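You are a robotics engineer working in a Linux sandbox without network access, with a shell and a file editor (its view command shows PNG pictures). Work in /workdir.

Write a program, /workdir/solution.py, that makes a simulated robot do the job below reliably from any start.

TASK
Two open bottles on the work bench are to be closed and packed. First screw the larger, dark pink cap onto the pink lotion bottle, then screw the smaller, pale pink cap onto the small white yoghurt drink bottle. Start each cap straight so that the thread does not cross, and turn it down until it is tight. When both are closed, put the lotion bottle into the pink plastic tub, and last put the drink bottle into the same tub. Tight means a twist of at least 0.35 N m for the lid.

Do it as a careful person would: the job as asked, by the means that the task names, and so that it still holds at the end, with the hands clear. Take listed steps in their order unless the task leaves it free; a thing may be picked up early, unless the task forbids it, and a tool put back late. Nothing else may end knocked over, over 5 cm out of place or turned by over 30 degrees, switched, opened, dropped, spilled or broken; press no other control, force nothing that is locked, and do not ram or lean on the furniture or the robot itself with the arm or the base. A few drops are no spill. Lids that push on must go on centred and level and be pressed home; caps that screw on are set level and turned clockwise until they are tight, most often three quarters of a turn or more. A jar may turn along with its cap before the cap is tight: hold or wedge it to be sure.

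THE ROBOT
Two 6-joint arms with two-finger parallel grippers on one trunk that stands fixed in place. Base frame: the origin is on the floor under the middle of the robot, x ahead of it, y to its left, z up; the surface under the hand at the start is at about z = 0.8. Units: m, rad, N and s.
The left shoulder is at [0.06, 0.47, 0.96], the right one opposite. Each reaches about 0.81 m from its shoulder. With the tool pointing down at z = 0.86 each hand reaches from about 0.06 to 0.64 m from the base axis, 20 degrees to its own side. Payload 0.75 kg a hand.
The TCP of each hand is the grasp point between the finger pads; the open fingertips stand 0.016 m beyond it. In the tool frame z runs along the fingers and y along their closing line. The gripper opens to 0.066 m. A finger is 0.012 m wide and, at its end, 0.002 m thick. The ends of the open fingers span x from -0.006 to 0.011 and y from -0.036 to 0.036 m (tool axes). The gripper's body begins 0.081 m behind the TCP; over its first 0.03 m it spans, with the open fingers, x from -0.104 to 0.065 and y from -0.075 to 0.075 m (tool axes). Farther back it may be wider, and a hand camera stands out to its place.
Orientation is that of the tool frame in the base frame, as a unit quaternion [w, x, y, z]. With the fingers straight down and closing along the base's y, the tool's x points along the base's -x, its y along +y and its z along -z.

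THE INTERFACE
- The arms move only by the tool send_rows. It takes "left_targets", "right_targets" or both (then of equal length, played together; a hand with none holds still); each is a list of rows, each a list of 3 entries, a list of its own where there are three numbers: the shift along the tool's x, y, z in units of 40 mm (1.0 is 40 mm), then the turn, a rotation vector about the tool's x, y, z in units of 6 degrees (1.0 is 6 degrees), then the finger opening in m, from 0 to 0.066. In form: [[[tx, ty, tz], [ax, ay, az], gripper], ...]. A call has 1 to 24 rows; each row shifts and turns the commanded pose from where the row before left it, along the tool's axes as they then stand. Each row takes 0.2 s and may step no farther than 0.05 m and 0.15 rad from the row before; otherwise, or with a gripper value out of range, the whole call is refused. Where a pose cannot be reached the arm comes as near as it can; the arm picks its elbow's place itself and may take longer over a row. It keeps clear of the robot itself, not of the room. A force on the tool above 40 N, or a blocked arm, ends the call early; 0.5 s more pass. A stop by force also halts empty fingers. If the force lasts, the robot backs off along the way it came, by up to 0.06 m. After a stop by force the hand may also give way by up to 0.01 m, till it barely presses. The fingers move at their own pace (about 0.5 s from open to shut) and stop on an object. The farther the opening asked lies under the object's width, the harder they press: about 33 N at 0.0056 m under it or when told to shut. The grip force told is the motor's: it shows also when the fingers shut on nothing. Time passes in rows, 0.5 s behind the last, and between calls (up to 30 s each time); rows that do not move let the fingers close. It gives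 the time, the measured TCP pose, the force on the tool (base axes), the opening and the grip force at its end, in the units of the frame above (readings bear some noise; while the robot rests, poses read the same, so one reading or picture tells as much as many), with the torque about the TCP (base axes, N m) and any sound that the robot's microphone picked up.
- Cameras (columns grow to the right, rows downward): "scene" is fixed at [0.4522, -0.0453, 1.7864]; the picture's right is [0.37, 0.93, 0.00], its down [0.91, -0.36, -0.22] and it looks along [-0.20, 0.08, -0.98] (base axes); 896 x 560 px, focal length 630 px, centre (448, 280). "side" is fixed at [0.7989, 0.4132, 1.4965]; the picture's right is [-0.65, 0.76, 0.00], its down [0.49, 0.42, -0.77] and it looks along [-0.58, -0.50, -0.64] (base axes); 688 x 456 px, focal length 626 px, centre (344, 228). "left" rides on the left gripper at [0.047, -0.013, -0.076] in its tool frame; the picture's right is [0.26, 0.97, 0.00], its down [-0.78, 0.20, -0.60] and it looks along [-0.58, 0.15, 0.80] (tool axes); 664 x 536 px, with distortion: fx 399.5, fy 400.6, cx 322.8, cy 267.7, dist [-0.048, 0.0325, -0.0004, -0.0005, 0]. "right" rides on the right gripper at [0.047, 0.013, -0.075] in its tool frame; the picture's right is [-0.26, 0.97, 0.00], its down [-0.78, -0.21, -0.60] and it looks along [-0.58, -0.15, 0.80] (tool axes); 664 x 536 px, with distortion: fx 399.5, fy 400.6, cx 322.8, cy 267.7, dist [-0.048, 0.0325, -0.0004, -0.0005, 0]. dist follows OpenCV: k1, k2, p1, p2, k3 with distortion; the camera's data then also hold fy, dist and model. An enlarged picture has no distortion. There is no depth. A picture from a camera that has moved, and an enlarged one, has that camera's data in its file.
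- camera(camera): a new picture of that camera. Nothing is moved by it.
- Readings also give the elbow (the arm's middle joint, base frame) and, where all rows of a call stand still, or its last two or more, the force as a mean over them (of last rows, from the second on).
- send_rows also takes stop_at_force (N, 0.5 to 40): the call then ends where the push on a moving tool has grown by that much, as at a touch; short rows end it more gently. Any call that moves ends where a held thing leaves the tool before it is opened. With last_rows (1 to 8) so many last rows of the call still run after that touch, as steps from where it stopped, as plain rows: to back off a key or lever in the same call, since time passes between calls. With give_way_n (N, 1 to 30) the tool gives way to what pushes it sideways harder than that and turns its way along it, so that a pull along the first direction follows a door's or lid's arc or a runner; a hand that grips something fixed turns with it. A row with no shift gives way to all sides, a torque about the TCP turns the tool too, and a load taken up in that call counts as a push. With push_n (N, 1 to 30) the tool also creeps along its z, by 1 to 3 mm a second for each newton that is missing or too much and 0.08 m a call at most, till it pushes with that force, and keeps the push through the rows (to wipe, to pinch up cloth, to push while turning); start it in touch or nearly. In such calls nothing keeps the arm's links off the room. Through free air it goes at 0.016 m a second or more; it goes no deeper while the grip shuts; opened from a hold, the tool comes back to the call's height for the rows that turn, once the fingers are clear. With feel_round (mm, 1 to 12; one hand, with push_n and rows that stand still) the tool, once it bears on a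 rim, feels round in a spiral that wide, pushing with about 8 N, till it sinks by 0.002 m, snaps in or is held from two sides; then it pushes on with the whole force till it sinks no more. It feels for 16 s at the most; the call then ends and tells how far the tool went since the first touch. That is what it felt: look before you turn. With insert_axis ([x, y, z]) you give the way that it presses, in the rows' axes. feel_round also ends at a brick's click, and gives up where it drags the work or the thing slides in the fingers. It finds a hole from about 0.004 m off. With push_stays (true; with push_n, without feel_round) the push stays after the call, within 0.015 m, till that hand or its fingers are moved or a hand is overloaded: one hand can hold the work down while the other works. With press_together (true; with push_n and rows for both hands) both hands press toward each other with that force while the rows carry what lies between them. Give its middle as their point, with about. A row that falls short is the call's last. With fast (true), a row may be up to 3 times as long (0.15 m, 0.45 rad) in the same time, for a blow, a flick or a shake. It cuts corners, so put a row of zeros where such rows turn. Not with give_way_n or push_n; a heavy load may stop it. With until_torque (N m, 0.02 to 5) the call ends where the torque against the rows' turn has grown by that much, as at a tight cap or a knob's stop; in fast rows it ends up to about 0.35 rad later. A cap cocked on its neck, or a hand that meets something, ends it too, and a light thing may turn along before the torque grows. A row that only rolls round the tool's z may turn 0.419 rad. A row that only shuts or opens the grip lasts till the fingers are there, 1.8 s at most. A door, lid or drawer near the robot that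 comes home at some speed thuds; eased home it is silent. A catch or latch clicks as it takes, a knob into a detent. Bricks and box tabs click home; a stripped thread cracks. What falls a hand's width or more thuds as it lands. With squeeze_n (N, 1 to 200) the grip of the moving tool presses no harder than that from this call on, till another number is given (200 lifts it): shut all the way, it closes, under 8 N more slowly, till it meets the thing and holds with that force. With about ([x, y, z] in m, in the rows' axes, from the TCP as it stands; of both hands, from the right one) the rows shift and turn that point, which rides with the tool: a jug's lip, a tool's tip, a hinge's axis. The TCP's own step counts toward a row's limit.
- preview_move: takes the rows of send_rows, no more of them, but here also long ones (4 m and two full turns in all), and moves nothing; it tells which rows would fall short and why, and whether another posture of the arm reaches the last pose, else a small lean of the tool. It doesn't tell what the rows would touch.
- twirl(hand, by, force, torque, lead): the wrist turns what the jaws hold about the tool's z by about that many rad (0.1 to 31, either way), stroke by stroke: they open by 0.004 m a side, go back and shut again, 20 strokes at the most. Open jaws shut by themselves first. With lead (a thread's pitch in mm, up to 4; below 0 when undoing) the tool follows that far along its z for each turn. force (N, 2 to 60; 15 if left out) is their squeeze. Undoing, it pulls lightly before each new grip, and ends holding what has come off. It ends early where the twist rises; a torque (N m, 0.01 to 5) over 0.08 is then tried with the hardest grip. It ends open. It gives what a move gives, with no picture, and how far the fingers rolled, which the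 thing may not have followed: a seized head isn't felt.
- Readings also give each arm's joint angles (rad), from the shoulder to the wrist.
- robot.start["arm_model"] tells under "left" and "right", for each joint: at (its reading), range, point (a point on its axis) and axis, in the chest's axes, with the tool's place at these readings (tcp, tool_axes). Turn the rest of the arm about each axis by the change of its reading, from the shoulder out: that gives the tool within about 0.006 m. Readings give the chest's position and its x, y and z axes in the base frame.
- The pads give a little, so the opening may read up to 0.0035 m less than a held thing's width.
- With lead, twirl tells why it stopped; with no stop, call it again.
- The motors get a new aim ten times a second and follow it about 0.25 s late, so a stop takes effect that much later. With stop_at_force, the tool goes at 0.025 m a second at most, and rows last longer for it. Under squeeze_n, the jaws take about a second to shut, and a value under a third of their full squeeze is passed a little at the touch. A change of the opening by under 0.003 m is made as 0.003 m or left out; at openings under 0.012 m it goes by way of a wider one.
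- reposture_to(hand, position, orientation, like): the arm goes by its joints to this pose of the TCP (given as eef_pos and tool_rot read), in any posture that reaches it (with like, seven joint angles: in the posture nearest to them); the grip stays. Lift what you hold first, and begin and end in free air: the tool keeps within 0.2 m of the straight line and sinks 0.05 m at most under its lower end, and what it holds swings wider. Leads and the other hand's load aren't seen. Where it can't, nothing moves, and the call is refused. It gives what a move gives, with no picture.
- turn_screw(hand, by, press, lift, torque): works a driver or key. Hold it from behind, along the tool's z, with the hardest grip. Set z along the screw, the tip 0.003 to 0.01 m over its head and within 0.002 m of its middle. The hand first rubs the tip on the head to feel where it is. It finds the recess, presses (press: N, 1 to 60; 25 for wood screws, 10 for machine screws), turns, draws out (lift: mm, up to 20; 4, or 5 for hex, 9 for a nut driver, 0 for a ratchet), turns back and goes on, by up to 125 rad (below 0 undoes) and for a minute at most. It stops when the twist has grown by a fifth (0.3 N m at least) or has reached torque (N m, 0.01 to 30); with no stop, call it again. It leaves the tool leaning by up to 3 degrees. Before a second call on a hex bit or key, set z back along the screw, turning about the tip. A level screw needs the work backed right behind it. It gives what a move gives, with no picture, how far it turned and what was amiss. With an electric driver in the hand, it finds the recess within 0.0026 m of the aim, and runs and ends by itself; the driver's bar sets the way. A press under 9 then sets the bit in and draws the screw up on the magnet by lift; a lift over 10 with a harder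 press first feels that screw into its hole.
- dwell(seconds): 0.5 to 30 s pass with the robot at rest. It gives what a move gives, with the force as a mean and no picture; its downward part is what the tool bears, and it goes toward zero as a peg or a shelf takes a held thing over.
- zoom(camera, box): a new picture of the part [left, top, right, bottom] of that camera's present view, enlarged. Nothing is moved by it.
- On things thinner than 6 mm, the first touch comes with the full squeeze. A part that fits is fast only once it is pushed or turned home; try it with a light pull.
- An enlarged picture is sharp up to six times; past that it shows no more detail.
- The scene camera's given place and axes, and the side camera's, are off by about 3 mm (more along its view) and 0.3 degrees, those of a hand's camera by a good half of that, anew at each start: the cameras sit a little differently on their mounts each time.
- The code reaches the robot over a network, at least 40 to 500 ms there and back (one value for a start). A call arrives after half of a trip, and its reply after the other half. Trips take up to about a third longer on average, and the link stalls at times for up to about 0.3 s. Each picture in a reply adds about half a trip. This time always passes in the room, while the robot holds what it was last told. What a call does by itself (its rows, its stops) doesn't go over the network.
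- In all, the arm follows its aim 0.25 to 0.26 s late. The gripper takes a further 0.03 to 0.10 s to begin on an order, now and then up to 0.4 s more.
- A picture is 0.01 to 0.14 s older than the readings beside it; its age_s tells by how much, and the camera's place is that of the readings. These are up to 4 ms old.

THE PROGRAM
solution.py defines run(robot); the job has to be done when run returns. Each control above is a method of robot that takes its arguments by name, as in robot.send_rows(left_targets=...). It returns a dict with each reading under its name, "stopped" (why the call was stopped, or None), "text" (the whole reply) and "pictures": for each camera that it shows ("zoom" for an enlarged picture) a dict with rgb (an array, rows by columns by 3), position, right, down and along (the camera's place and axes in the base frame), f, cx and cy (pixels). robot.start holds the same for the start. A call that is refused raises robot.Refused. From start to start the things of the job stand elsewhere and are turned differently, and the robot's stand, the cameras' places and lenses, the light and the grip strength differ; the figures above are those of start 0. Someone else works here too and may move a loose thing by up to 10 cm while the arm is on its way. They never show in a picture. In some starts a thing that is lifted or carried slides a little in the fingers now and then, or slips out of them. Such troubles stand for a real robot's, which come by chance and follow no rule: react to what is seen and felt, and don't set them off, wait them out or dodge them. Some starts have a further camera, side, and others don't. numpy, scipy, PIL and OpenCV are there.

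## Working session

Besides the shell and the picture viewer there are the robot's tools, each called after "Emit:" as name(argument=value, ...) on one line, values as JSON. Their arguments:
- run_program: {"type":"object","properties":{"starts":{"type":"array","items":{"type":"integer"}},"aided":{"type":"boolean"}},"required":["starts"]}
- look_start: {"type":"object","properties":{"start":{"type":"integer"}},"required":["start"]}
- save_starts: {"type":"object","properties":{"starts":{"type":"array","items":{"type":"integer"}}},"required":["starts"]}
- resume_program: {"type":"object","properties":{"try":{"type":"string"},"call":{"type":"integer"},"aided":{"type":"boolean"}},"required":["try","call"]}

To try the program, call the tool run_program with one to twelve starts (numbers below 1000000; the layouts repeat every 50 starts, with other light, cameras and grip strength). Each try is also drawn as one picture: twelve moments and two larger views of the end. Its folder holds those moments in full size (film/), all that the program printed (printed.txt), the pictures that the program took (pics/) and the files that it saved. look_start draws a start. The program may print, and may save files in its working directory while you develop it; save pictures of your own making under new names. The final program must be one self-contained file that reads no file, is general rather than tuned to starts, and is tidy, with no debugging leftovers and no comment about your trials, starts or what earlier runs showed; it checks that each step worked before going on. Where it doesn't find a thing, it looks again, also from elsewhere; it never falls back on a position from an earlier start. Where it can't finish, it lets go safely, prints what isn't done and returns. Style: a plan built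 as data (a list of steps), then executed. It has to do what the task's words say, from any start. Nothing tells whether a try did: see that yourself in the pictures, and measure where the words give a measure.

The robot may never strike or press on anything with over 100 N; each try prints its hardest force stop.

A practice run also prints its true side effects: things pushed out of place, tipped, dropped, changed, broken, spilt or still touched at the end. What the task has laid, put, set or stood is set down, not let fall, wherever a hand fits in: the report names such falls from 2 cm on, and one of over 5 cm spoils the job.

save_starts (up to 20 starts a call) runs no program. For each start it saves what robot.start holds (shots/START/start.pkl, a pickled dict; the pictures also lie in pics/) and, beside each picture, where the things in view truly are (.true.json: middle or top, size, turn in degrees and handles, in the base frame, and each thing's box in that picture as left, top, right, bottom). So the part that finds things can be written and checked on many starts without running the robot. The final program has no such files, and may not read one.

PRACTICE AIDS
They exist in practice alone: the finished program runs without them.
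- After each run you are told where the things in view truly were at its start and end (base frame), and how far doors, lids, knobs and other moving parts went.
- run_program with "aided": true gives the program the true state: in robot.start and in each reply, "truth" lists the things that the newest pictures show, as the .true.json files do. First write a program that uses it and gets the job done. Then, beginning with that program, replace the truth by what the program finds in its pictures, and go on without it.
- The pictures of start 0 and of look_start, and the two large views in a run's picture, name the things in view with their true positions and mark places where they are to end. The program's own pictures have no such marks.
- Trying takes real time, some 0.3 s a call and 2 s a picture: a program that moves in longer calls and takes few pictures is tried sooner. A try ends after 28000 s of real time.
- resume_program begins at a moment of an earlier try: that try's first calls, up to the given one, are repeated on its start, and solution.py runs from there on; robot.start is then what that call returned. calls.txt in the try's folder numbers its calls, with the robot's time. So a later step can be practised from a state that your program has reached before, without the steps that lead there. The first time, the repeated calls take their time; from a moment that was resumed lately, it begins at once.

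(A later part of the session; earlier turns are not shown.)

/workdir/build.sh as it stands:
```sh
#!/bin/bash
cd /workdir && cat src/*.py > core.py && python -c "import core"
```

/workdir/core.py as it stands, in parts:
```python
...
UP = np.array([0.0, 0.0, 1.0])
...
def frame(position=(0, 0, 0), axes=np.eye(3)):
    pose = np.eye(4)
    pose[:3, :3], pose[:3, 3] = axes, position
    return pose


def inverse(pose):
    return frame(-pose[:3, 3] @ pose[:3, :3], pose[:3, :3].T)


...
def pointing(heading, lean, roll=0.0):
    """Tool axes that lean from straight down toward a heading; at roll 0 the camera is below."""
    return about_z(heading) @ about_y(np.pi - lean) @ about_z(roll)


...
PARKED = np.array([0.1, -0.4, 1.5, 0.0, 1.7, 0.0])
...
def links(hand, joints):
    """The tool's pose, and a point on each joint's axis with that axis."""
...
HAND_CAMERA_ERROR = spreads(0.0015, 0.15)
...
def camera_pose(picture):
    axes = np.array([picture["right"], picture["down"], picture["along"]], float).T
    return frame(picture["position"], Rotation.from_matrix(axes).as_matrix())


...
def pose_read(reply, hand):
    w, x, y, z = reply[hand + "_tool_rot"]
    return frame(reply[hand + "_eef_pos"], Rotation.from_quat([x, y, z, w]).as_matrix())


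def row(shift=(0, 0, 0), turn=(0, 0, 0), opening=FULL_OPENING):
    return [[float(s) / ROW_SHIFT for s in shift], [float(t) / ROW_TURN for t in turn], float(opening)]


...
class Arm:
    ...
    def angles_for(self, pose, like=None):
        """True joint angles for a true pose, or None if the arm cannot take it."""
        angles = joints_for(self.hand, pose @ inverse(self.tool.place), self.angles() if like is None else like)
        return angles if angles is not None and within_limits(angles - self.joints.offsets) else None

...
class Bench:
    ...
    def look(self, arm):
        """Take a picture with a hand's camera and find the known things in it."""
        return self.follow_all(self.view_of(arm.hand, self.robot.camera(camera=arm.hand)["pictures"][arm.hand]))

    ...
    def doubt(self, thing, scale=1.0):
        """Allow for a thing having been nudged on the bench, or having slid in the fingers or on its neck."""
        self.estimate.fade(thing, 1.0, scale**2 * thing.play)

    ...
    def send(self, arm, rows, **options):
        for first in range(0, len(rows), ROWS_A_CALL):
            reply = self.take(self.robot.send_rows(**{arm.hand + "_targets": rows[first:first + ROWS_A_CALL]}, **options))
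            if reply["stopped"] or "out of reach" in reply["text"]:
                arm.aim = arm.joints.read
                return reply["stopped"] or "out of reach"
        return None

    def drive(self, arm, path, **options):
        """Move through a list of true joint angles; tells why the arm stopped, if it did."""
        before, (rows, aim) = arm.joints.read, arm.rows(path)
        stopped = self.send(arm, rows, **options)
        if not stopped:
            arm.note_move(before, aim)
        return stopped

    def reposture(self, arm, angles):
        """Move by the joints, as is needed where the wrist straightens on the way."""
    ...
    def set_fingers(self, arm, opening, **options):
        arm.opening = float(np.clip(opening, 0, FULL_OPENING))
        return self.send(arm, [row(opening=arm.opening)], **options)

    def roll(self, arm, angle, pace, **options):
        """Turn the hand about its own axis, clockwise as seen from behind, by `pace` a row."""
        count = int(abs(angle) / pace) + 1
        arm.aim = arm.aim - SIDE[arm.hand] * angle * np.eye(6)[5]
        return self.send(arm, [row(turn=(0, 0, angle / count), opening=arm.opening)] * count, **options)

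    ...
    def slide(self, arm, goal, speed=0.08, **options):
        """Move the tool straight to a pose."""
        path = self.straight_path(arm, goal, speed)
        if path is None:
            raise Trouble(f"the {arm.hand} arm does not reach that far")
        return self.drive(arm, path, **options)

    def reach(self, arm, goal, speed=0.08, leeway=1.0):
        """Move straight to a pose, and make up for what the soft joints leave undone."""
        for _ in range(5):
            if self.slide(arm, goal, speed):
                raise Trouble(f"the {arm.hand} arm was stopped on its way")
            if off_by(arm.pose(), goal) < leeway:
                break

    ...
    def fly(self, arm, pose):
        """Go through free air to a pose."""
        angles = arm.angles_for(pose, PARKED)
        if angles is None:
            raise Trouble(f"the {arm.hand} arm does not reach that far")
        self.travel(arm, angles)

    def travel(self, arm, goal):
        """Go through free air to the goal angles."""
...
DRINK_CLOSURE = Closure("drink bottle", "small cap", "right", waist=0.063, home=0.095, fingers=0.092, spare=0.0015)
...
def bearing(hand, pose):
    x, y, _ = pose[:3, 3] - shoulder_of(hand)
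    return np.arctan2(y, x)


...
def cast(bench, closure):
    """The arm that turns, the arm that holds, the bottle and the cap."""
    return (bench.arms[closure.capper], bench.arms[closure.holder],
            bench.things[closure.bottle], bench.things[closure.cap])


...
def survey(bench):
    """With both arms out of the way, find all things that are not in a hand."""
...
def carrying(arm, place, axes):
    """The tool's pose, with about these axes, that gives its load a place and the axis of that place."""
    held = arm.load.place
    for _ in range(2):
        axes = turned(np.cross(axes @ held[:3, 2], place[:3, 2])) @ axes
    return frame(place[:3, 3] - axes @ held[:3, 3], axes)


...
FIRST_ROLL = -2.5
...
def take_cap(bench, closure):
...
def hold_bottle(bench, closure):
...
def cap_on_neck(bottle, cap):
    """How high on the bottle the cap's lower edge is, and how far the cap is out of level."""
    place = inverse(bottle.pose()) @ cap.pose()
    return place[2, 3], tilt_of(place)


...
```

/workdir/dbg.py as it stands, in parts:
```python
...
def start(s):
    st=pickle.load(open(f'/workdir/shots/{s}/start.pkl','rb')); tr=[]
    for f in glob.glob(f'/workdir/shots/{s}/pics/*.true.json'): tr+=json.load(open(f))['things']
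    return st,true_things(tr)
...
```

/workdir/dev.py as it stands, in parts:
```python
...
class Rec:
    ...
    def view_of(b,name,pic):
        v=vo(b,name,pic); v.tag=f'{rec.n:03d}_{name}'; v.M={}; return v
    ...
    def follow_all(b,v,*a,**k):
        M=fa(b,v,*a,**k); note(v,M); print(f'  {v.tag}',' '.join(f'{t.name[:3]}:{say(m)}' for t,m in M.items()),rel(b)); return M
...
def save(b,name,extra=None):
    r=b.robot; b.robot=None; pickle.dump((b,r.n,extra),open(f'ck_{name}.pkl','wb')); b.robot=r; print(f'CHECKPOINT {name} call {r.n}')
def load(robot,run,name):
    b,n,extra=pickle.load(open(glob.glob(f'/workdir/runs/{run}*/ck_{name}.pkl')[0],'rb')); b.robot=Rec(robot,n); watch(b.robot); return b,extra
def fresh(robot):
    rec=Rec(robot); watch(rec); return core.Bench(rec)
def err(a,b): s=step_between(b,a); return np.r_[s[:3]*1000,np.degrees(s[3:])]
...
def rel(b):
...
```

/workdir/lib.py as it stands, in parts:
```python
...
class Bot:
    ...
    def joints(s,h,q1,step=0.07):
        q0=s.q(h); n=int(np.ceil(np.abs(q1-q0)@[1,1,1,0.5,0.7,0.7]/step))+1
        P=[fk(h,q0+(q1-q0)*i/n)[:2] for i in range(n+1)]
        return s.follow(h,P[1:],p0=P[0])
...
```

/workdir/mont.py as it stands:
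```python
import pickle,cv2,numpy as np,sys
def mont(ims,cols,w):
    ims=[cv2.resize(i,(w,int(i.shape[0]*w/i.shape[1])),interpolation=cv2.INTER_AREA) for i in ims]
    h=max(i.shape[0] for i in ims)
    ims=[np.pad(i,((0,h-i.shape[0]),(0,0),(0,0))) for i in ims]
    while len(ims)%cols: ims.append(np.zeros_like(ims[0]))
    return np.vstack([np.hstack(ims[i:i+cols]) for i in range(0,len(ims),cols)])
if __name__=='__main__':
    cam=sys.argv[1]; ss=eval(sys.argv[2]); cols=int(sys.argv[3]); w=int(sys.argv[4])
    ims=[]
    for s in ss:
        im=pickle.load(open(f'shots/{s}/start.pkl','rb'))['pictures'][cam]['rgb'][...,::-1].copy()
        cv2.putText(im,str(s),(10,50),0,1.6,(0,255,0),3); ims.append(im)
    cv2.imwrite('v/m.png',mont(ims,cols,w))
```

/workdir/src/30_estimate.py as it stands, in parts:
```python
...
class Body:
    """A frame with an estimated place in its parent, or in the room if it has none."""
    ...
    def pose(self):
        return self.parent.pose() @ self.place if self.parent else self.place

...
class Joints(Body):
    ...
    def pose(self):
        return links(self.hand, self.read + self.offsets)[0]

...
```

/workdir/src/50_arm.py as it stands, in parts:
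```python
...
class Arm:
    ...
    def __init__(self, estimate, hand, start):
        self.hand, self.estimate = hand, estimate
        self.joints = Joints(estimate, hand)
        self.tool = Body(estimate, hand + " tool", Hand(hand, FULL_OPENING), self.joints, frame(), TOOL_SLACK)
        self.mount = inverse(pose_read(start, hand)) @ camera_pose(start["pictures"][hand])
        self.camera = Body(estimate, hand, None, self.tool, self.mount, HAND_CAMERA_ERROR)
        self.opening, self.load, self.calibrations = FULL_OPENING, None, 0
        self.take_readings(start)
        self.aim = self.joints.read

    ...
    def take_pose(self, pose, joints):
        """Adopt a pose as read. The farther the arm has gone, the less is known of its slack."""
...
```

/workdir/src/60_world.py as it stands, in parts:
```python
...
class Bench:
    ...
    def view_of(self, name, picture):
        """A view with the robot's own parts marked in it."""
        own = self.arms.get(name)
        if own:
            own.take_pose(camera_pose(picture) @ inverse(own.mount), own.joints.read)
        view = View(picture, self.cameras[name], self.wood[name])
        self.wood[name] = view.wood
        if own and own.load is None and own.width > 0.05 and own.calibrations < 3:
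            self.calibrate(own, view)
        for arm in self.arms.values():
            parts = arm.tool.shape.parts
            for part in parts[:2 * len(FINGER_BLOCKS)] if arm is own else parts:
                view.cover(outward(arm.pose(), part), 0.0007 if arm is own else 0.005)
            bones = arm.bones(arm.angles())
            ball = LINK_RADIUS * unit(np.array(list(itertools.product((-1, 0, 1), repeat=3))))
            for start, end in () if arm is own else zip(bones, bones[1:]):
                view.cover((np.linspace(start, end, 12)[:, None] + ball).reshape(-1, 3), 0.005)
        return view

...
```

View /workdir/start0/pics/000_side.png

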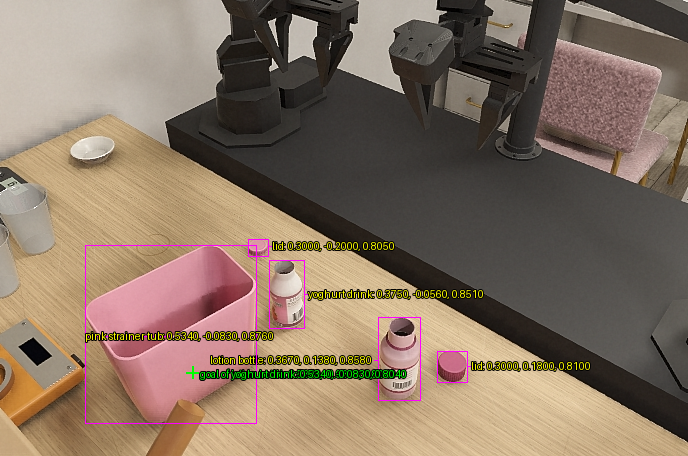

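```bash
cd /workdir && cat runs/020*/log.txt; cat dbg.py ov.py; ls runs/020*/ runs/020*/ov; tail -5 runs/020*/calls.txt | cut -c1-300
```

```text
  048_right sma:0.87/0.97/0.77 dri:0.64/0.96/0.56  est [-1.4  3.6 34.8] t1.2 bt0.3 true [-1.  4. 35.] ct1 bt0 bz800
  049_left dri:0.91/0.98/0.52 sma:0.76/0.82/0.41 tub:0.78/0.93/0.31  est [-0.9  3.7 35.6] t0.6 bt0.3 true [-1.  4. 35.] ct1 bt0 bz800
h 0.018 [ 1.01  2.26  4.9   0.68 -0.28  0.1 ] [-13.1 -16.   -2.5]
  055_right sma:0.86/0.96/0.76 dri:0.52/0.96/0.49  est [ 2.2  3.  23.1] t0.9 bt0.3 true [ 3.  3. 22.] ct1 bt0 bz800
  056_left dri:0.91/0.99/0.52 tub:0.76/0.87/0.32 sma:0.65/0.90/0.30  est [ 2.3  3.1 23. ] t1.4 bt0.4 true [ 3.  3. 23.] ct1 bt0 bz800
h 0.006 [-0.51 -0.55 -0.14 -0.1   0.29  0.13] [-3.8 -5.1 -7.4]
  060_right sma:0.83/0.95/0.76 dri:0.57/0.94/0.39  est [0.8 0.1 6.4] t0.3 bt0.4 true [1. 0. 6.] ct1 bt0 bz800
  061_left dri:0.90/0.98/0.49 tub:0.76/0.88/0.32 sma:0.65/0.88/0.17  est [0.7 0.2 6. ] t0.2 bt0.4 true [1. 0. 6.] ct1 bt0 bz800
h 0.006 [ 0.07  0.16  1.18 -0.05  0.06 -0.1 ] [-17.6 -21.3  -5. ]
  066_right sma:0.86/0.96/0.76 dri:0.53/0.93/0.40  est [1.4 0.7 7.3] t0.1 bt0.5 true [2. 1. 7.] ct0 bt0 bz800
  067_left dri:0.91/0.98/0.50 tub:0.76/0.84/0.31 sma:0.68/0.84/0.19  est [1.4 0.9 7. ] t0.1 bt0.5 true [2. 1. 7.] ct0 bt0 bz800
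h 0.002 [-0.05 -0.68 -0.55 -0.16 -0.1   0.23] [13.1 16.9  1.8]
  070_right sma:0.86/0.96/0.76 dri:0.49/0.96/0.38  est [1.3 0.  1.4] t0.1 bt0.5 true [2. 0. 1.] ct0 bt0 bz800
  071_left tub:0.78/0.89/0.31 dri:0.90/0.98/0.43 sma:0.62/0.80/0.16  est [1.  0.1 1.2] t0.2 bt0.5 true [2. 0. 1.] ct0 bt0 bz800
h -0.003 [ 0.48 -0.67  3.18  0.23 -0.29 -0.06] [12.9 15.8 17.2]
  073_right sma:0.86/0.96/0.76 dri:0.53/0.97/0.40  est [2.  0.2 0.3] t0.5 bt0.6 true [2. 1. 0.] ct0 bt0 bz800
  074_left dri:0.89/0.98/0.41 tub:0.84/0.91/0.31 sma:0.64/0.86/0.15  est [ 2.   0.5 -0.2] t0.7 bt0.6 true [2. 1. 0.] ct0 bt0 bz800
h -0.01 [ 0.66 -0.72  9.84  0.59 -0.39 -0.13] [10.7 12.5 22. ]
  076_right sma:0.84/0.96/0.76 dri:0.53/0.98/0.39  est [ 2.1  0.3 -0. ] t0.8 bt0.6 true [2. 1. 0.] ct0 bt0 bz800
  077_left dri:0.89/0.98/0.40 tub:0.73/0.88/0.31 sma:0.60/0.87/0.16  est [ 2.1  0.7 -0.3] t0.9 bt0.6 true [2. 1. 0.] ct0 bt0 bz800
import numpy as np, cv2, pickle, json, glob
from core import *
from mont import mont
np.set_printoptions(precision=2,suppress=True,linewidth=200)
def true_things(truth):
    out={}
    for t in truth or []:
        if 'centre' not in t or 'size' not in t:
            if t['name']=='pink strainer tub' and 'top' in t and 'tub' not in out: out['tub']=frame([*t['top'][:2],0.8],about_z(np.radians(t['yaw'])))
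            continue
        n={'lotion bottle':'lotion bottle','yoghurt drink':'drink bottle','pink strainer tub':'tub'}.get(t['name'])
        if t['name']=='lid': n='large cap' if max(t['size'])>0.036 else 'small cap'
        if n: out[n]=frame([*t['centre'][:2],t['foot_top_z'][0]],about_z(np.radians(t['yaw'])))
    return out
def start(s):
    st=pickle.load(open(f'/workdir/shots/{s}/start.pkl','rb')); tr=[]
    for f in glob.glob(f'/workdir/shots/{s}/pics/*.true.json'): tr+=json.load(open(f))['things']
    return st,true_things(tr)
class Fake:
    def __init__(s,st): s.start=st
def draw(view,matches,k=2,box=None,text=''):
    im=cv2.resize(np.clip(view.colours-BLACK,0,255).astype(np.uint8)[...,::-1],None,fx=k,fy=k,interpolation=cv2.INTER_CUBIC)
    m=cv2.resize((view.robot_range<9).astype(np.uint8),None,fx=k,fy=k,interpolation=cv2.INTER_NEAREST)
    im[(cv2.dilate(m,np.ones((3,3),np.uint8))-m)>0]=(255,255,0)
    P=[]
    for mt in matches:
        if not mt or not len(mt.outline): continue
        o=mt.outline; P.append(o.pixels)
        for i,uv in enumerate(o.pixels):
            col=(0,255,0) if hasattr(o,'hits') and o.hits[i] else (0,0,255)
            if not mt.good and col[1]: col=(0,255,255)
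            cv2.circle(im,tuple((((uv+0.5)*k-0.5)*8).round().astype(int)),8,col,-1,cv2.LINE_AA,3)
    if box is not None and P:
        pts=np.vstack(P)*k; c=(pts.min(0)+pts.max(0))/2; h=max(np.ptp(pts,axis=0).max()/2+10*k,20*k)
        im=cv2.getRectSubPix(im,(int(2*h),int(2*h)),(float(c[0]),float(c[1]))); im=cv2.resize(im,(box,box),interpolation=cv2.INTER_AREA)
    cv2.putText(im,text,(5,22),0,0.7,(255,0,0),2)
    return im
def say(m): return '-' if not m else f'{m.fit:.2f}/{m.paint:.2f}/{m.outline.share:.2f}'
import sys,glob,cv2
from mont import mont
run=sorted(glob.glob(f'runs/{sys.argv[1]}*'))[0]
fs=sorted(glob.glob(run+'/ov/*.jpg'))
if sys.argv[2]!='all': want=eval(sys.argv[2]); fs=[f for f in fs if int(f.split('/')[-1][:3]) in want]
cv2.imwrite('v/m.png',mont([cv2.imread(f) for f in fs],int(sys.argv[3]),int(sys.argv[4])))
runs/020_start0/:
calls.txt
film
film.png
log.txt
ov
pics
printed.txt
solution.py

runs/020_start0/ov:
048_right.jpg
049_left.jpg
055_right.jpg
056_left.jpg
060_right.jpg
061_left.jpg
066_right.jpg
067_left.jpg
070_right.jpg
071_left.jpg
073_right.jpg
074_left.jpg
076_right.jpg
077_left.jpg
73 86.6 s camera
74 86.9 s camera
75 88.6 s send_rows
76 88.7 s camera
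77 88.9 s camera
```

```bash
cd /workdir && cat > solution.py <<'EOF'
import sys; sys.path.insert(0,'/workdir')
from dev import *
def run(robot):
    b,_=load(robot,'019','hold_bottled'); sys.stdout=open('log.txt','w',buffering=1)
    c=DRINK_CLOSURE
    arm, holder, bottle, cap = cast(b, c); rim=bottle.shape.height
    def at(height): return lambda: carrying(arm, bottle.pose() @ frame(UP * height), pointing(bearing(arm.hand, bottle.pose()), 0, FIRST_ROLL))
    def both():
        for a in (arm,holder):
            read=pose_read(b.robot.last,a.hand); fk=links(a.hand,a.joints.read)[0]
            print('   before',rel(b)[:40],' fk-read',err(fk,read))
            r=b.robot.camera(camera=a.hand); pic=r['pictures'][a.hand]
            print('   keys',[k for k in r if k not in('pictures','text','truth')][:4],'cam-read',err(camera_pose(pic)@inverse(a.mount),read))
            v=b.view_of(a.hand,pic); print('   after view',rel(b)[:40]); b.follow_all(v)
    b.fly(arm, at(rim + 0.035)()); b.doubt(cap,2); both()
    for h in (0.012,0.006,0.003):
        b.slide(arm,at(rim+h)(),speed=0.03)
        print('h',h,err(arm.pose(),at(rim+h)()),arm.force); both()
EOF
./build.sh
```

```text
(no output)
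```

Emit:
resume_program(try="019_start0", call=44, aided=true)

```text
start 0: the program ran to its end; ended at 76 s after 14 calls; force stops 0; side effects: drink is still touched; drink/cap is still touched; picture: runs/021_start0/film.png
truly, at the start (base frame, m): lotion bottle middle [0.367, 0.138, 0.858], turned 14.0 degrees; yoghurt drink middle [0.375, -0.056, 0.851], turned 66.0 degrees; pink strainer tub top [0.534, -0.083, 0.804], turned 171.0 degrees; lid middle [0.3, 0.18, 0.81], turned -90.0 degrees; lid middle [0.3, -0.2, 0.805], turned -90.0 degrees; pink strainer tub middle [0.534, -0.083, 0.876], turned 171.0 degrees; stiff noodle dough bar middle [0.5, 0.31, 0.821], turned -86.0 degrees
truly, at the end (base frame, m): lotion bottle middle [0.367, 0.138, 0.858], turned 14.0 degrees; yoghurt drink middle [0.375, -0.057, 0.852], turned 66.0 degrees; pink strainer tub top [0.534, -0.083, 0.804], turned 171.0 degrees; lid middle [0.377, -0.058, 0.911], turned 62.0 degrees; pink strainer tub middle [0.534, -0.083, 0.876], turned 171.0 degrees; lid middle [0.3, 0.18, 0.81], turned -90.0 degrees; cup sealer power switch middle [0.627, -0.205, 0.817], turned to -10.0 degrees (shut -10.0, open 10.0); stiff noodle dough bar middle [0.5, 0.31, 0.821], turned -86.0 degrees; cake press lever middle [0.726, 0.12, 0.977], turned to -0.0 degrees (shut 0.0, open 44.0); stiff noodle dough bar middle [0.555, 0.31, 0.821], turned -91.0 degrees; pastry board middle [0.57, 0.305, 0.806], turned -90.0 degrees; chilled bean paste portion middle [0.63, 0.28, 0.828], turned -90.0 degrees; sesame mill drawer middle [0.794, -0.05, 0.835], slid to 0.0 (shut 0.0, open 0.074); mung bean cake press middle [0.755, 0.12, 0.85], turned -90.0 degrees
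truly, parts that move: cup sealer power switch turns from -10 (shut) to 10 (open) degrees: -10 at the start, -10 to -10 on the way, -10 at the end; cake press lever turns from 0 (shut) to 44 (open) degrees: -0 at the start, -0 to -0 on the way, -0 at the end; sesame mill drawer slides from 0 (shut) to 74 (open) mm: 0 at the start, 0 to 0 on the way, 0 at the end; sesame mill crank turns from 0 (shut) to 360 (open) degrees: -0 at the start, -0 to -0 on the way, -0 at the end
```

```bash
cd /workdir && cat runs/021*/log.txt
```

```text
   before  est [-2.2  2.2 35.9] t0.5 bt0.3 true [-  fk-read [ 0.01 -0.   -0.    0.    0.02  0.03]
   keys ['stopped', 'taken'] cam-read [ 1.52  0.94 -0.15 -0.03 -0.04  0.06]
   after view  est [-0.8  3.1 35.8] t0.3 bt0.3 true [-
  048_right sma:0.87/0.97/0.76 dri:0.59/0.96/0.55  est [-1.5  3.2 35.2] t1.0 bt0.3 true [-1.  3. 35.] ct1 bt0 bz800
   before  est [-1.5  3.2 35.2] t1.0 bt0.3 true [-  fk-read [-0.01 -0.01  0.01  0.04 -0.01  0.05]
   keys ['stopped', 'taken'] cam-read [-0.2  -0.72  0.31  0.    0.08 -0.02]
   after view  est [-1.4  3.8 34.9] t1.0 bt0.3 true [-
  049_left dri:0.92/0.98/0.52 sma:0.76/0.77/0.41 tub:0.76/0.87/0.31  est [-1.   3.4 35.6] t0.3 bt0.3 true [-1.  3. 35.] ct1 bt0 bz800
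h 0.012 [ 1.65  2.88  3.17  0.59 -0.26  0.37] [14.8 20.4  2.6]
   before  est [ 1.7  3.1 15.2] t0.6 bt0.3 true [   fk-read [ 0.01  0.01 -0.01 -0.    0.    0.01]
   keys ['stopped', 'taken'] cam-read [ 1.42  1.07 -0.26 -0.03 -0.09 -0.03]
   after view  est [ 3.   4.1 14.9] t0.8 bt0.3 true [ 
  051_right sma:0.87/0.96/0.76 dri:0.64/0.95/0.43  est [ 2.6  4.1 15.2] t0.7 bt0.3 true [ 3.  4. 15.] ct1 bt0 bz800
   before  est [ 2.6  4.1 15.2] t0.7 bt0.3 true [   fk-read [-0.   -0.02  0.01  0.04 -0.    0.05]
   keys ['stopped', 'taken'] cam-read [ 0.1  -0.71  0.33 -0.    0.07 -0.01]
   after view  est [ 2.5  4.7 14.9] t0.8 bt0.3 true [ 
  052_left dri:0.91/0.97/0.53 tub:0.76/0.83/0.32 sma:0.67/0.76/0.27  est [ 2.3  4.3 14.6] t1.1 bt0.4 true [ 3.  4. 15.] ct1 bt0 bz800
h 0.006 [-0.03  1.52 -0.3   0.26 -0.15 -0.02] [2.3 3.  6.6]
   before  est [-0.   1.6  5.7] t0.3 bt0.3 true [2  fk-read [-0.02 -0.02 -0.01  0.05 -0.01  0.01]
   keys ['stopped', 'taken'] cam-read [ 1.24  0.71  0.19  0.07 -0.08  0.01]
   after view  est [1.2 2.3 5.9] t0.5 bt0.3 true [2. 3
  054_right sma:0.87/0.96/0.76 dri:0.58/0.93/0.36  est [1.3 2.4 6. ] t0.4 bt0.3 true [2. 3. 6.] ct0 bt0 bz800
   before  est [1.3 2.4 6. ] t0.4 bt0.3 true [2. 3  fk-read [-0.01 -0.02  0.01  0.04 -0.    0.05]
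   keys ['stopped', 'taken'] cam-read [ 0.1  -0.61  0.34 -0.01  0.07 -0.01]
   after view  est [1.2 2.9 5.6] t0.5 bt0.4 true [2. 3
  055_left dri:0.91/0.98/0.49 tub:0.76/0.90/0.31 sma:0.70/0.86/0.20  est [1.2 2.6 5.2] t0.6 bt0.4 true [2. 3. 5.] ct0 bt0 bz800
h 0.003 [ 0.63 -2.1  -0.45 -0.1   0.15 -0.18] [ 7.8 11.3  0.3]
   before  est [ 0.6 -2.1  2.5] t0.2 bt0.4 true [   fk-read [-0.01 -0.   -0.   -0.01 -0.04  0.01]
   keys ['stopped', 'taken'] cam-read [ 1.18  0.94  0.31 -0.1  -0.11  0.07]
   after view  est [ 1.7 -1.3  2.8] t0.0 bt0.4 true [ 
  057_right sma:0.90/0.96/0.76 dri:0.60/0.95/0.40  est [ 1.6 -1.3  2.7] t0.1 bt0.4 true [ 2. -1.  3.] ct0 bt0 bz800
   before  est [ 1.6 -1.3  2.7] t0.1 bt0.4 true [   fk-read [-0.01 -0.02  0.01  0.04 -0.    0.05]
   keys ['stopped', 'taken'] cam-read [ 0.1  -0.7   0.34 -0.01  0.06 -0.01]
   after view  est [ 1.5 -0.7  2.4] t0.1 bt0.4 true [ 
  058_left dri:0.91/0.98/0.44 tub:0.76/0.84/0.32 sma:0.63/0.78/0.15  est [ 1.5 -0.7  2.4] t0.1 bt0.5 true [ 2. -1.  3.] ct1 bt0 bz800
```

```bash
cd /workdir && cat > solution.py <<'EOF'
import sys; sys.path.insert(0,'/workdir')
from dev import *
def run(robot):
    b=fresh(robot); sys.stdout=open('log.txt','w',buffering=1)
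    D=[]
    def rec(a,tag):
        read=pose_read(b.robot.last,a.hand)
        pic=b.robot.camera(camera=a.hand)['pictures'][a.hand]
        m=inverse(read)@camera_pose(pic); D.append((a.hand,read,camera_pose(pic),a.width))
        print(tag,a.hand,'mount',(m[:3,3]*1e3).round(2),'d tool',err(m,a.mount),'d base',err(camera_pose(pic)@inverse(a.mount),read),'j',a.joints.read)
    for a in b.arms.values():
        rec(a,'start')
    a=b.arms['right']
    b.travel(b.arms['left'],PARKED)
    p=a.pose()
    b.set_fingers(a,0.03); rec(a,'fingers')
    b.set_fingers(a,0.066); rec(a,'fingers')
    for r in (-1.5,-1.5,1.5,1.5,1.5):
        b.roll(a,r,0.4); rec(a,'roll')
    b.travel(a,PARKED); rec(a,'parked')
    b.fly(a,frame((0.3,-0.15,1.0),pointing(0.9,1.3))); rec(a,'level')
    b.fly(a,frame((0.3,-0.15,1.0),pointing(0.9,0))); rec(a,'down')
    pickle.dump(D,open('D.pkl','wb'))
EOF
```

```text
(no output)
```

Emit:
run_program(starts=[0], aided=true)

```text
start 0: the program ran to its end; ended at 27 s after 24 calls; force stops 0; side effects: none; picture: runs/022_start0/film.png
truly, at the start (base frame, m): lotion bottle middle [0.367, 0.138, 0.858], turned 14.0 degrees; yoghurt drink middle [0.375, -0.056, 0.851], turned 66.0 degrees; pink strainer tub top [0.534, -0.083, 0.804], turned 171.0 degrees; lid middle [0.3, 0.18, 0.81], turned -90.0 degrees; lid middle [0.3, -0.2, 0.805], turned -90.0 degrees; pink strainer tub middle [0.534, -0.083, 0.876], turned 171.0 degrees; stiff noodle dough bar middle [0.5, 0.31, 0.821], turned -86.0 degrees
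truly, at the end (base frame, m): lotion bottle middle [0.367, 0.138, 0.858], turned 14.0 degrees; yoghurt drink middle [0.375, -0.056, 0.851], turned 66.0 degrees; pink strainer tub top [0.534, -0.083, 0.804], turned 171.0 degrees; lid middle [0.3, -0.2, 0.805], turned -90.0 degrees; pink strainer tub middle [0.534, -0.083, 0.876], turned 171.0 degrees; lid middle [0.3, 0.18, 0.81], turned -90.0 degrees; cup sealer power switch middle [0.627, -0.205, 0.817], turned to -10.0 degrees (shut -10.0, open 10.0); takeaway cup middle [0.53, -0.49, 0.848], turned -90.0 degrees; stiff noodle dough bar middle [0.5, 0.31, 0.821], turned -86.0 degrees
truly, parts that move: cup sealer power switch turns from -10 (shut) to 10 (open) degrees: -10 at the start, -10 to -10 on the way, -10 at the end; cup sealer lever turns from 0 (shut) to 44 (open) degrees: -0 at the start, -0 to -0 on the way, -0 at the end
```

```bash
cd /workdir && cat runs/022*/log.txt
```

```text
start left mount [ 47.4  -12.75 -75.35] d tool [-0.1  -0.    0.1  -0.01 -0.03 -0.01] d base [ 0.14  0.03 -0.07  0.01 -0.03  0.01] j [1.04 0.22 1.02 0.   1.91 1.04]
start right mount [ 46.53  12.98 -76.03] d tool [ 0.    0.1  -0.1  -0.01  0.03 -0.01] d base [-0.03  0.13  0.07  0.01  0.03  0.01] j [1.04 0.21 1.03 0.   1.91 1.04]
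fingers right mount [ 46.58  12.78 -75.93] d tool [ 0.05 -0.1  -0.01 -0.03 -0.01 -0.  ] d base [-0.04 -0.05  0.01  0.03 -0.01  0.  ] j [1.04 0.21 1.03 0.   1.91 1.04]
fingers right mount [ 46.2   12.84 -76.05] d tool [-0.33 -0.05 -0.12 -0.02 -0.   -0.05] d base [ 0.34  0.02  0.12  0.02 -0.    0.05] j [ 1.04  0.21  1.03 -0.    1.91  1.04]
roll right mount [ 46.99  11.35 -76.09] d tool [ 0.46 -1.54 -0.16 -0.02  0.09 -0.45] d base [ 1.1  -0.58  0.08 -0.08  0.03  0.45] j [ 1.04  0.21  1.03 -0.    1.91 -0.44]
roll right mount [ 47.96  11.87 -76.01] d tool [ 1.43 -1.01 -0.08 -0.01  0.05 -0.23] d base [ 1.55  0.57  0.02 -0.02 -0.05  0.23] j [ 1.04  0.21  1.02 -0.    1.92 -1.94]
roll right mount [ 46.66  12.05 -75.99] d tool [ 0.13 -0.83 -0.06 -0.05  0.02  0.24] d base [ 0.95 -0.26  0.04 -0.01  0.05 -0.24] j [ 1.04  0.21  1.02 -0.    1.91 -0.48]
roll right mount [ 46.35  13.13 -75.93] d tool [-0.18  0.25  0.    0.01 -0.03  0.37] d base [ 0.15 -0.06  0.03 -0.01 -0.04 -0.37] j [1.04 0.21 1.02 0.   1.91 1.03]
roll right mount [ 47.33  13.73 -76.08] d tool [ 0.8   0.84 -0.15 -0.04  0.03  0.36] d base [ 0.53  0.97  0.11  0.03 -0.04 -0.36] j [1.04 0.21 1.02 0.   1.91 2.53]
parked right mount [ 46.14  12.42 -75.83] d tool [-0.39 -0.47  0.09 -0.09  0.11 -0.02] d base [ 0.34 -0.29 -0.11  0.07  0.12  0.05] j [ 0.07 -0.41  1.51  0.03  1.69 -0.02]
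level right mount [ 46.55  12.41 -74.94] d tool [ 0.02 -0.48  0.99  0.01  0.05 -0.03] d base [ 0.96  0.48 -0.34 -0.06  0.01  0.  ] j [ 0.95 -0.23  2.56  0.11 -0.51 -0.08]
down right mount [ 46.58  11.94 -76.27] d tool [ 0.05 -0.94 -0.34 -0.05  0.    0.02] d base [ 0.67 -0.6   0.33  0.03  0.04 -0.02] j [0.93 0.13 1.59 0.   1.4  0.02]
```

```bash
cd /workdir && python - <<'EOF'
import re
p='src/60_world.py'; s=open(p).read()
s=s.replace("""        if own:
            own.take_pose(camera_pose(picture) @ inverse(own.mount), own.joints.read)
""","")
open(p,'w').write(s)
p='src/50_arm.py'; s=open(p).read()
s=s.replace("""        self.mount = inverse(pose_read(start, hand)) @ camera_pose(start["pictures"][hand])
        self.camera = Body(estimate, hand, None, self.tool, self.mount, HAND_CAMERA_ERROR)
""","""        mount = inverse(pose_read(start, hand)) @ camera_pose(start["pictures"][hand])
        self.camera = Body(estimate, hand, None, self.tool, mount, HAND_CAMERA_ERROR)
""")
open(p,'w').write(s)
EOF
./build.sh
cat > solution.py <<'EOF'
import sys; sys.path.insert(0,'/workdir')
from dev import *
def run(robot):
    sys.stdout=open('log.txt','w',buffering=1); b=fresh(robot)
    c=DRINK_CLOSURE
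    try:
        survey(b); take_cap(b,c); hold_bottle(b,c); save(b,'held')
        arm, holder, bottle, cap = cast(b, c); rim=bottle.shape.height
        def at(height): return lambda: carrying(arm, bottle.pose() @ frame(UP * height), pointing(bearing(arm.hand, bottle.pose()), 0, FIRST_ROLL))
        def both(): b.look(arm); b.look(holder)
        b.fly(arm, at(rim + 0.035)()); b.doubt(cap,2); both()
        for h in (0.018,0.010,0.006,0.003,0.001,-0.003,-0.008):
            b.slide(arm,at(rim+h)(),speed=0.02)
            print('h',h,err(arm.pose(),at(rim+h)()),arm.force); both()
            if h==0.003: save(b,'hover')
    except Exception: traceback.print_exc(file=sys.stdout)
EOF
```

```text
(no output)
```

Emit:
run_program(starts=[0], aided=true)

```text
start 0: the program ran to its end; ended at 76 s after 60 calls; force stops 0; side effects: drink is still touched; drink/cap is still touched; picture: runs/023_start0/film.png
truly, at the start (base frame, m): lotion bottle middle [0.367, 0.138, 0.858], turned 14.0 degrees; yoghurt drink middle [0.375, -0.056, 0.851], turned 66.0 degrees; pink strainer tub top [0.534, -0.083, 0.804], turned 171.0 degrees; lid middle [0.3, 0.18, 0.81], turned -90.0 degrees; lid middle [0.3, -0.2, 0.805], turned -90.0 degrees; pink strainer tub middle [0.534, -0.083, 0.876], turned 171.0 degrees; stiff noodle dough bar middle [0.5, 0.31, 0.821], turned -86.0 degrees
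truly, at the end (base frame, m): lotion bottle middle [0.367, 0.138, 0.858], turned 14.0 degrees; yoghurt drink middle [0.375, -0.057, 0.852], turned 65.0 degrees; pink strainer tub top [0.534, -0.083, 0.804], turned 171.0 degrees; lid middle [0.375, -0.057, 0.905], turned 57.0 degrees; pink strainer tub middle [0.534, -0.083, 0.876], turned 171.0 degrees; lid middle [0.3, 0.18, 0.81], turned -90.0 degrees; cup sealer power switch middle [0.627, -0.205, 0.817], turned to -10.0 degrees (shut -10.0, open 10.0); stiff noodle dough bar middle [0.5, 0.31, 0.821], turned -86.0 degrees; cake press lever middle [0.726, 0.12, 0.977], turned to -0.0 degrees (shut 0.0, open 44.0); stiff noodle dough bar middle [0.555, 0.31, 0.821], turned -91.0 degrees; pastry board middle [0.57, 0.305, 0.806], turned -90.0 degrees; chilled bean paste portion middle [0.63, 0.28, 0.828], turned -90.0 degrees; sesame mill drawer middle [0.794, -0.05, 0.835], slid to 0.0 (shut 0.0, open 0.074); mung bean cake press middle [0.755, 0.12, 0.85], turned -90.0 degrees
truly, parts that move: cup sealer power switch turns from -10 (shut) to 10 (open) degrees: -10 at the start, -10 to -10 on the way, -10 at the end; cup sealer lever turns from 0 (shut) to 44 (open) degrees: -0 at the start, -0 to -0 on the way, -0 at the end; clip drawer slides from 0 (shut) to 328 (open) mm: 0 at the start, 0 to 0 on the way, 0 at the end; cake press lever turns from 0 (shut) to 44 (open) degrees: -0 at the start, -0 to -0 on the way, -0 at the end; sesame mill drawer slides from 0 (shut) to 74 (open) mm: 0 at the start, 0 to 0 on the way, 0 at the end
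```

```bash
cd /workdir && cat runs/023*/log.txt | cut -c1-220
```

```text
  003_scene  
  003_scene search tub 1.00/0.99/0.79 [532.24 -82.69 800.  ]
  003_scene search lotion bottle 0.58/0.96/1.00 [363.24 139.06 800.  ]
  003_scene search drink bottle 0.99/0.97/1.00 [373.12 -55.06 799.99]
  003_scene search large cap 0.74/0.79/1.00 [295.93 182.69 799.99]
  003_scene search small cap 0.93/0.93/1.00 [ 295.6  -198.02  799.99]
  006_right sma:0.98/0.96/1.00 tub:0.85/0.99/0.60 dri:0.74/0.92/0.76 
  008_right sma:0.92/1.00/1.00 dri:0.66/1.00/0.24 tub:0.74/1.00/0.23 
  012_right sma:0.87/1.00/1.00 dri:0.69/1.00/0.15 tub:0.67/1.00/0.14 
  016_right sma:0.76/0.98/0.79 dri:0.78/1.00/0.24 tub:0.76/1.00/0.20 
  020_left dri:0.89/0.97/1.00 tub:0.78/1.00/0.94 lot:0.81/0.92/0.29 
  023_left tub:0.84/0.97/0.39 dri:0.96/0.98/0.39 
  026_left dri:0.93/0.98/0.64 tub:0.76/0.95/0.50 
  030_left dri:0.90/0.95/0.64 tub:0.76/0.90/0.34 
  034_left dri:0.90/0.96/0.52 tub:0.89/0.91/0.32 
CHECKPOINT held call 34
  038_right sma:0.85/0.97/0.77 dri:0.54/0.99/0.53  est [ 0.8  3.7 37.1] t0.8 bt0.3 true [ 1.  3. 36.] ct1 bt0 bz800
  039_left dri:0.93/0.99/0.53 sma:0.75/0.77/0.42 tub:0.74/0.93/0.32  est [ 1.4  3.9 37.9] t0.9 bt0.3 true [ 1.  3. 36.] ct1 bt0 bz800
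h 0.018 [-0.24 -0.79 -2.29 -0.35 -0.19  0.36] [3.9 6.4 7.3]
  041_right sma:0.87/0.98/0.78 dri:0.65/0.97/0.51  est [-0.2 -1.2 15.6] t0.2 bt0.3 true [-1. -2. 14.] ct1 bt0 bz800
  042_left dri:0.91/0.95/0.53 tub:0.72/0.96/0.33 sma:0.34/0.87/0.21  est [-0.3 -1.2 15.6] t0.2 bt0.3 true [-1. -2. 13.] ct1 bt0 bz800
h 0.01 [ 0.03 -1.26 -1.55 -0.14 -0.04  0.16] [3.5 4.5 7.2]
  044_right sma:0.90/0.97/0.78 dri:0.57/0.95/0.43  est [-0.  -1.3  8.1] t0.1 bt0.3 true [-1. -2.  7.] ct0 bt0 bz800
  045_left dri:0.91/0.96/0.51 tub:0.72/0.95/0.33 sma:0.63/0.97/0.15  est [-0.1 -1.6  7.5] t0.1 bt0.3 true [-1. -2.  7.] ct0 bt0 bz800
h 0.006 [-1.99 -0.43 -3.94 -0.19  0.59 -0.24] [-16.7 -21.   -4.5]
  047_right sma:0.89/0.96/0.78 dri:0.59/0.94/0.45  est [-2.3 -0.4  1.9] t0.7 bt0.3 true [-2. -1.  2.] ct0 bt0 bz800
  048_left tub:0.72/0.93/0.33 dri:0.90/0.98/0.41 sma:0.60/0.85/0.14  est [-2.3 -0.4  1.9] t0.7 bt0.4 true [-2. -1.  2.] ct0 bt0 bz800
h 0.003 [ 0.96 -0.19 -1.   -0.16 -0.31  0.02] [ 1.2  0.5 -5.7]
  050_right sma:0.91/0.98/0.78 dri:0.69/0.98/0.39  est [ 1.1 -0.2  1.9] t0.3 bt0.4 true [ 1. -1.  2.] ct1 bt0 bz800
  051_left tub:0.66/0.89/0.32 dri:0.88/0.99/0.43 sma:0.65/0.75/0.14  est [ 1.1 -0.2  1.9] t0.3 bt0.4 true [ 1. -1.  2.] ct1 bt0 bz800
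CHECKPOINT hover call 51
h 0.001 [-0.09 -1.29 -0.71 -0.2  -0.    0.15] [18.6 21.7  4.2]
  053_right sma:0.88/0.97/0.78 dri:0.64/0.96/0.40  est [-0.2 -1.4  0.1] t0.2 bt0.5 true [ 0. -2.  0.] ct1 bt0 bz800
  054_left tub:0.74/0.93/0.32 dri:0.89/0.98/0.40 sma:0.58/0.86/0.10  est [-0.2 -1.5  0.1] t0.2 bt0.5 true [-1. -2.  0.] ct1 bt0 bz800
h -0.003 [-0.76 -1.08  2.52  0.52 -0.45  0.19] [12.9 14.1 16.5]
  056_right sma:0.88/0.97/0.78 dri:0.62/0.96/0.40  est [-0.6 -1.  -0.6] t0.7 bt0.9 true [ 0. -1.  0.] ct1 bt0 bz800
  057_left dri:0.77/0.97/0.39 tub:0.46/0.95/0.31 sma:0.70/1.00/0.13  est [-0.6 -0.9 -0.6] t0.7 bt0.9 true [-1.  0. -3.] ct1 bt1 bz800
h -0.008 [-0.9   0.    4.61  0.12 -0.31 -0.05] [-15.8 -20.9   3. ]
  059_right sma:0.90/0.97/0.78 dri:0.57/0.95/0.38  est [-1.6 -0.1 -3.5] t0.3 bt1.0 true [ 0.  0. -4.] ct1 bt1 bz800
  060_left tub:0.76/0.93/0.31 dri:0.79/1.00/0.37 sma:0.61/0.72/0.12  est [-1.6 -0.1 -3.5] t0.3 bt1.0 true [ 0.  0. -4.] ct1 bt1 bz800
```

```bash
cd /workdir && cat > solution.py <<'EOF'
import sys; sys.path.insert(0,'/workdir')
from dev import *
def run(robot):
    b,_=load(robot,'023','hover'); sys.stdout=open('log.txt','w',buffering=1)
    c=DRINK_CLOSURE
    arm, holder, bottle, cap = cast(b, c); rim=bottle.shape.height
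    def at(height,dx=0,dy=0): return carrying(arm, bottle.pose() @ frame((dx,dy,height)), pointing(bearing(arm.hand, bottle.pose()), 0, FIRST_ROLL))
    def both(): b.doubt(cap); b.doubt(bottle); b.look(arm); b.look(holder)
    def circle(r,turns,depth):
        path=[]; n=int(12*turns)
        for k in range(1,n+1):
            a=2*np.pi*k/12; rr=r*min(1,k/(n*0.7))
            path.append(arm.angles_for(at(rim-depth,rr*np.cos(a),rr*np.sin(a))))
        return path
    try:
      for mode,(dx,dy) in zip('ffss',[(0.003,0),(-0.002,0.002),(0.003,0),(-0.002,0.002)]):
        print('=====',mode,dx,dy)
        b.reach(arm,at(rim+0.012,dx,dy),leeway=2); both()
        b.slide(arm,at(rim-0.002,dx,dy),speed=0.02); print('force',arm.force); both()
        if mode=='f':
            t=b.robot.last['time_s']
            b.send(arm,[row(opening=0)]*2,push_n=5,feel_round=4); print('force',arm.force,'t',b.robot.last['time_s']-t); both()
            b.reposture(arm,arm.angles_for(at(rim+0.015)))
        else:
            path=[arm.angles_for(at(rim-0.004,dx+x,dy+y)) for x,y in [(r*np.cos(a),r*np.sin(a)) for r,a in zip(np.linspace(0.001,0.004,30),np.arange(30)*2*np.pi/10)]]
            for k in range(0,30,5):
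                b.drive(arm,path[k:k+5]); print(' k',k,rel(b)[:100],arm.force)
                if cap_on_neck(bottle,cap)[0]<rim-0.002: break
            both()
    except Exception: traceback.print_exc(file=sys.stdout)
EOF
```

```text
(no output)
```

Emit:
resume_program(try="023_start0", call=51, aided=true)

```text
start 0: the program ran to its end; ended at 147 s after 52 calls; force stops 0; side effects: drink is still touched; drink/cap is still touched; picture: runs/024_start0/film.png
truly, at the start (base frame, m): lotion bottle middle [0.367, 0.138, 0.858], turned 14.0 degrees; yoghurt drink middle [0.375, -0.056, 0.851], turned 66.0 degrees; pink strainer tub top [0.534, -0.083, 0.804], turned 171.0 degrees; lid middle [0.3, 0.18, 0.81], turned -90.0 degrees; lid middle [0.3, -0.2, 0.805], turned -90.0 degrees; pink strainer tub middle [0.534, -0.083, 0.876], turned 171.0 degrees; stiff noodle dough bar middle [0.5, 0.31, 0.821], turned -86.0 degrees
truly, at the end (base frame, m): lotion bottle middle [0.367, 0.138, 0.858], turned 14.0 degrees; yoghurt drink middle [0.373, -0.058, 0.852], turned 63.0 degrees; pink strainer tub top [0.534, -0.083, 0.804], turned 171.0 degrees; lid middle [0.378, -0.057, 0.909], turned 57.0 degrees; pink strainer tub middle [0.534, -0.083, 0.876], turned 171.0 degrees; lid middle [0.3, 0.18, 0.81], turned -90.0 degrees; cup sealer power switch middle [0.627, -0.205, 0.817], turned to -10.0 degrees (shut -10.0, open 10.0); stiff noodle dough bar middle [0.5, 0.31, 0.821], turned -86.0 degrees; cake press lever middle [0.726, 0.12, 0.977], turned to -0.0 degrees (shut 0.0, open 44.0); stiff noodle dough bar middle [0.555, 0.31, 0.821], turned -91.0 degrees; pastry board middle [0.57, 0.305, 0.806], turned -90.0 degrees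; chilled bean paste portion middle [0.63, 0.28, 0.828], turned -90.0 degrees; sesame mill drawer middle [0.794, -0.05, 0.835], slid to 0.0 (shut 0.0, open 0.074); mung bean cake press middle [0.755, 0.12, 0.85], turned -90.0 degrees
truly, parts that move: cup sealer power switch turns from -10 (shut) to 10 (open) degrees: -10 at the start, -10 to -10 on the way, -10 at the end; cup sealer lever turns from 0 (shut) to 44 (open) degrees: -0 at the start, -0 to -0 on the way, -0 at the end; clip drawer slides from 0 (shut) to 328 (open) mm: 0 at the start, 0 to 0 on the way, 0 at the end; cake press lever turns from 0 (shut) to 44 (open) degrees: -0 at the start, -0 to -0 on the way, -0 at the end; sesame mill drawer slides from 0 (shut) to 74 (open) mm: 0 at the start, 0 to 0 on the way, 0 at the end; sesame mill crank turns from 0 (shut) to 360 (open) degrees: -0 at the start, -0 to -0 on the way, -0 at the end
```

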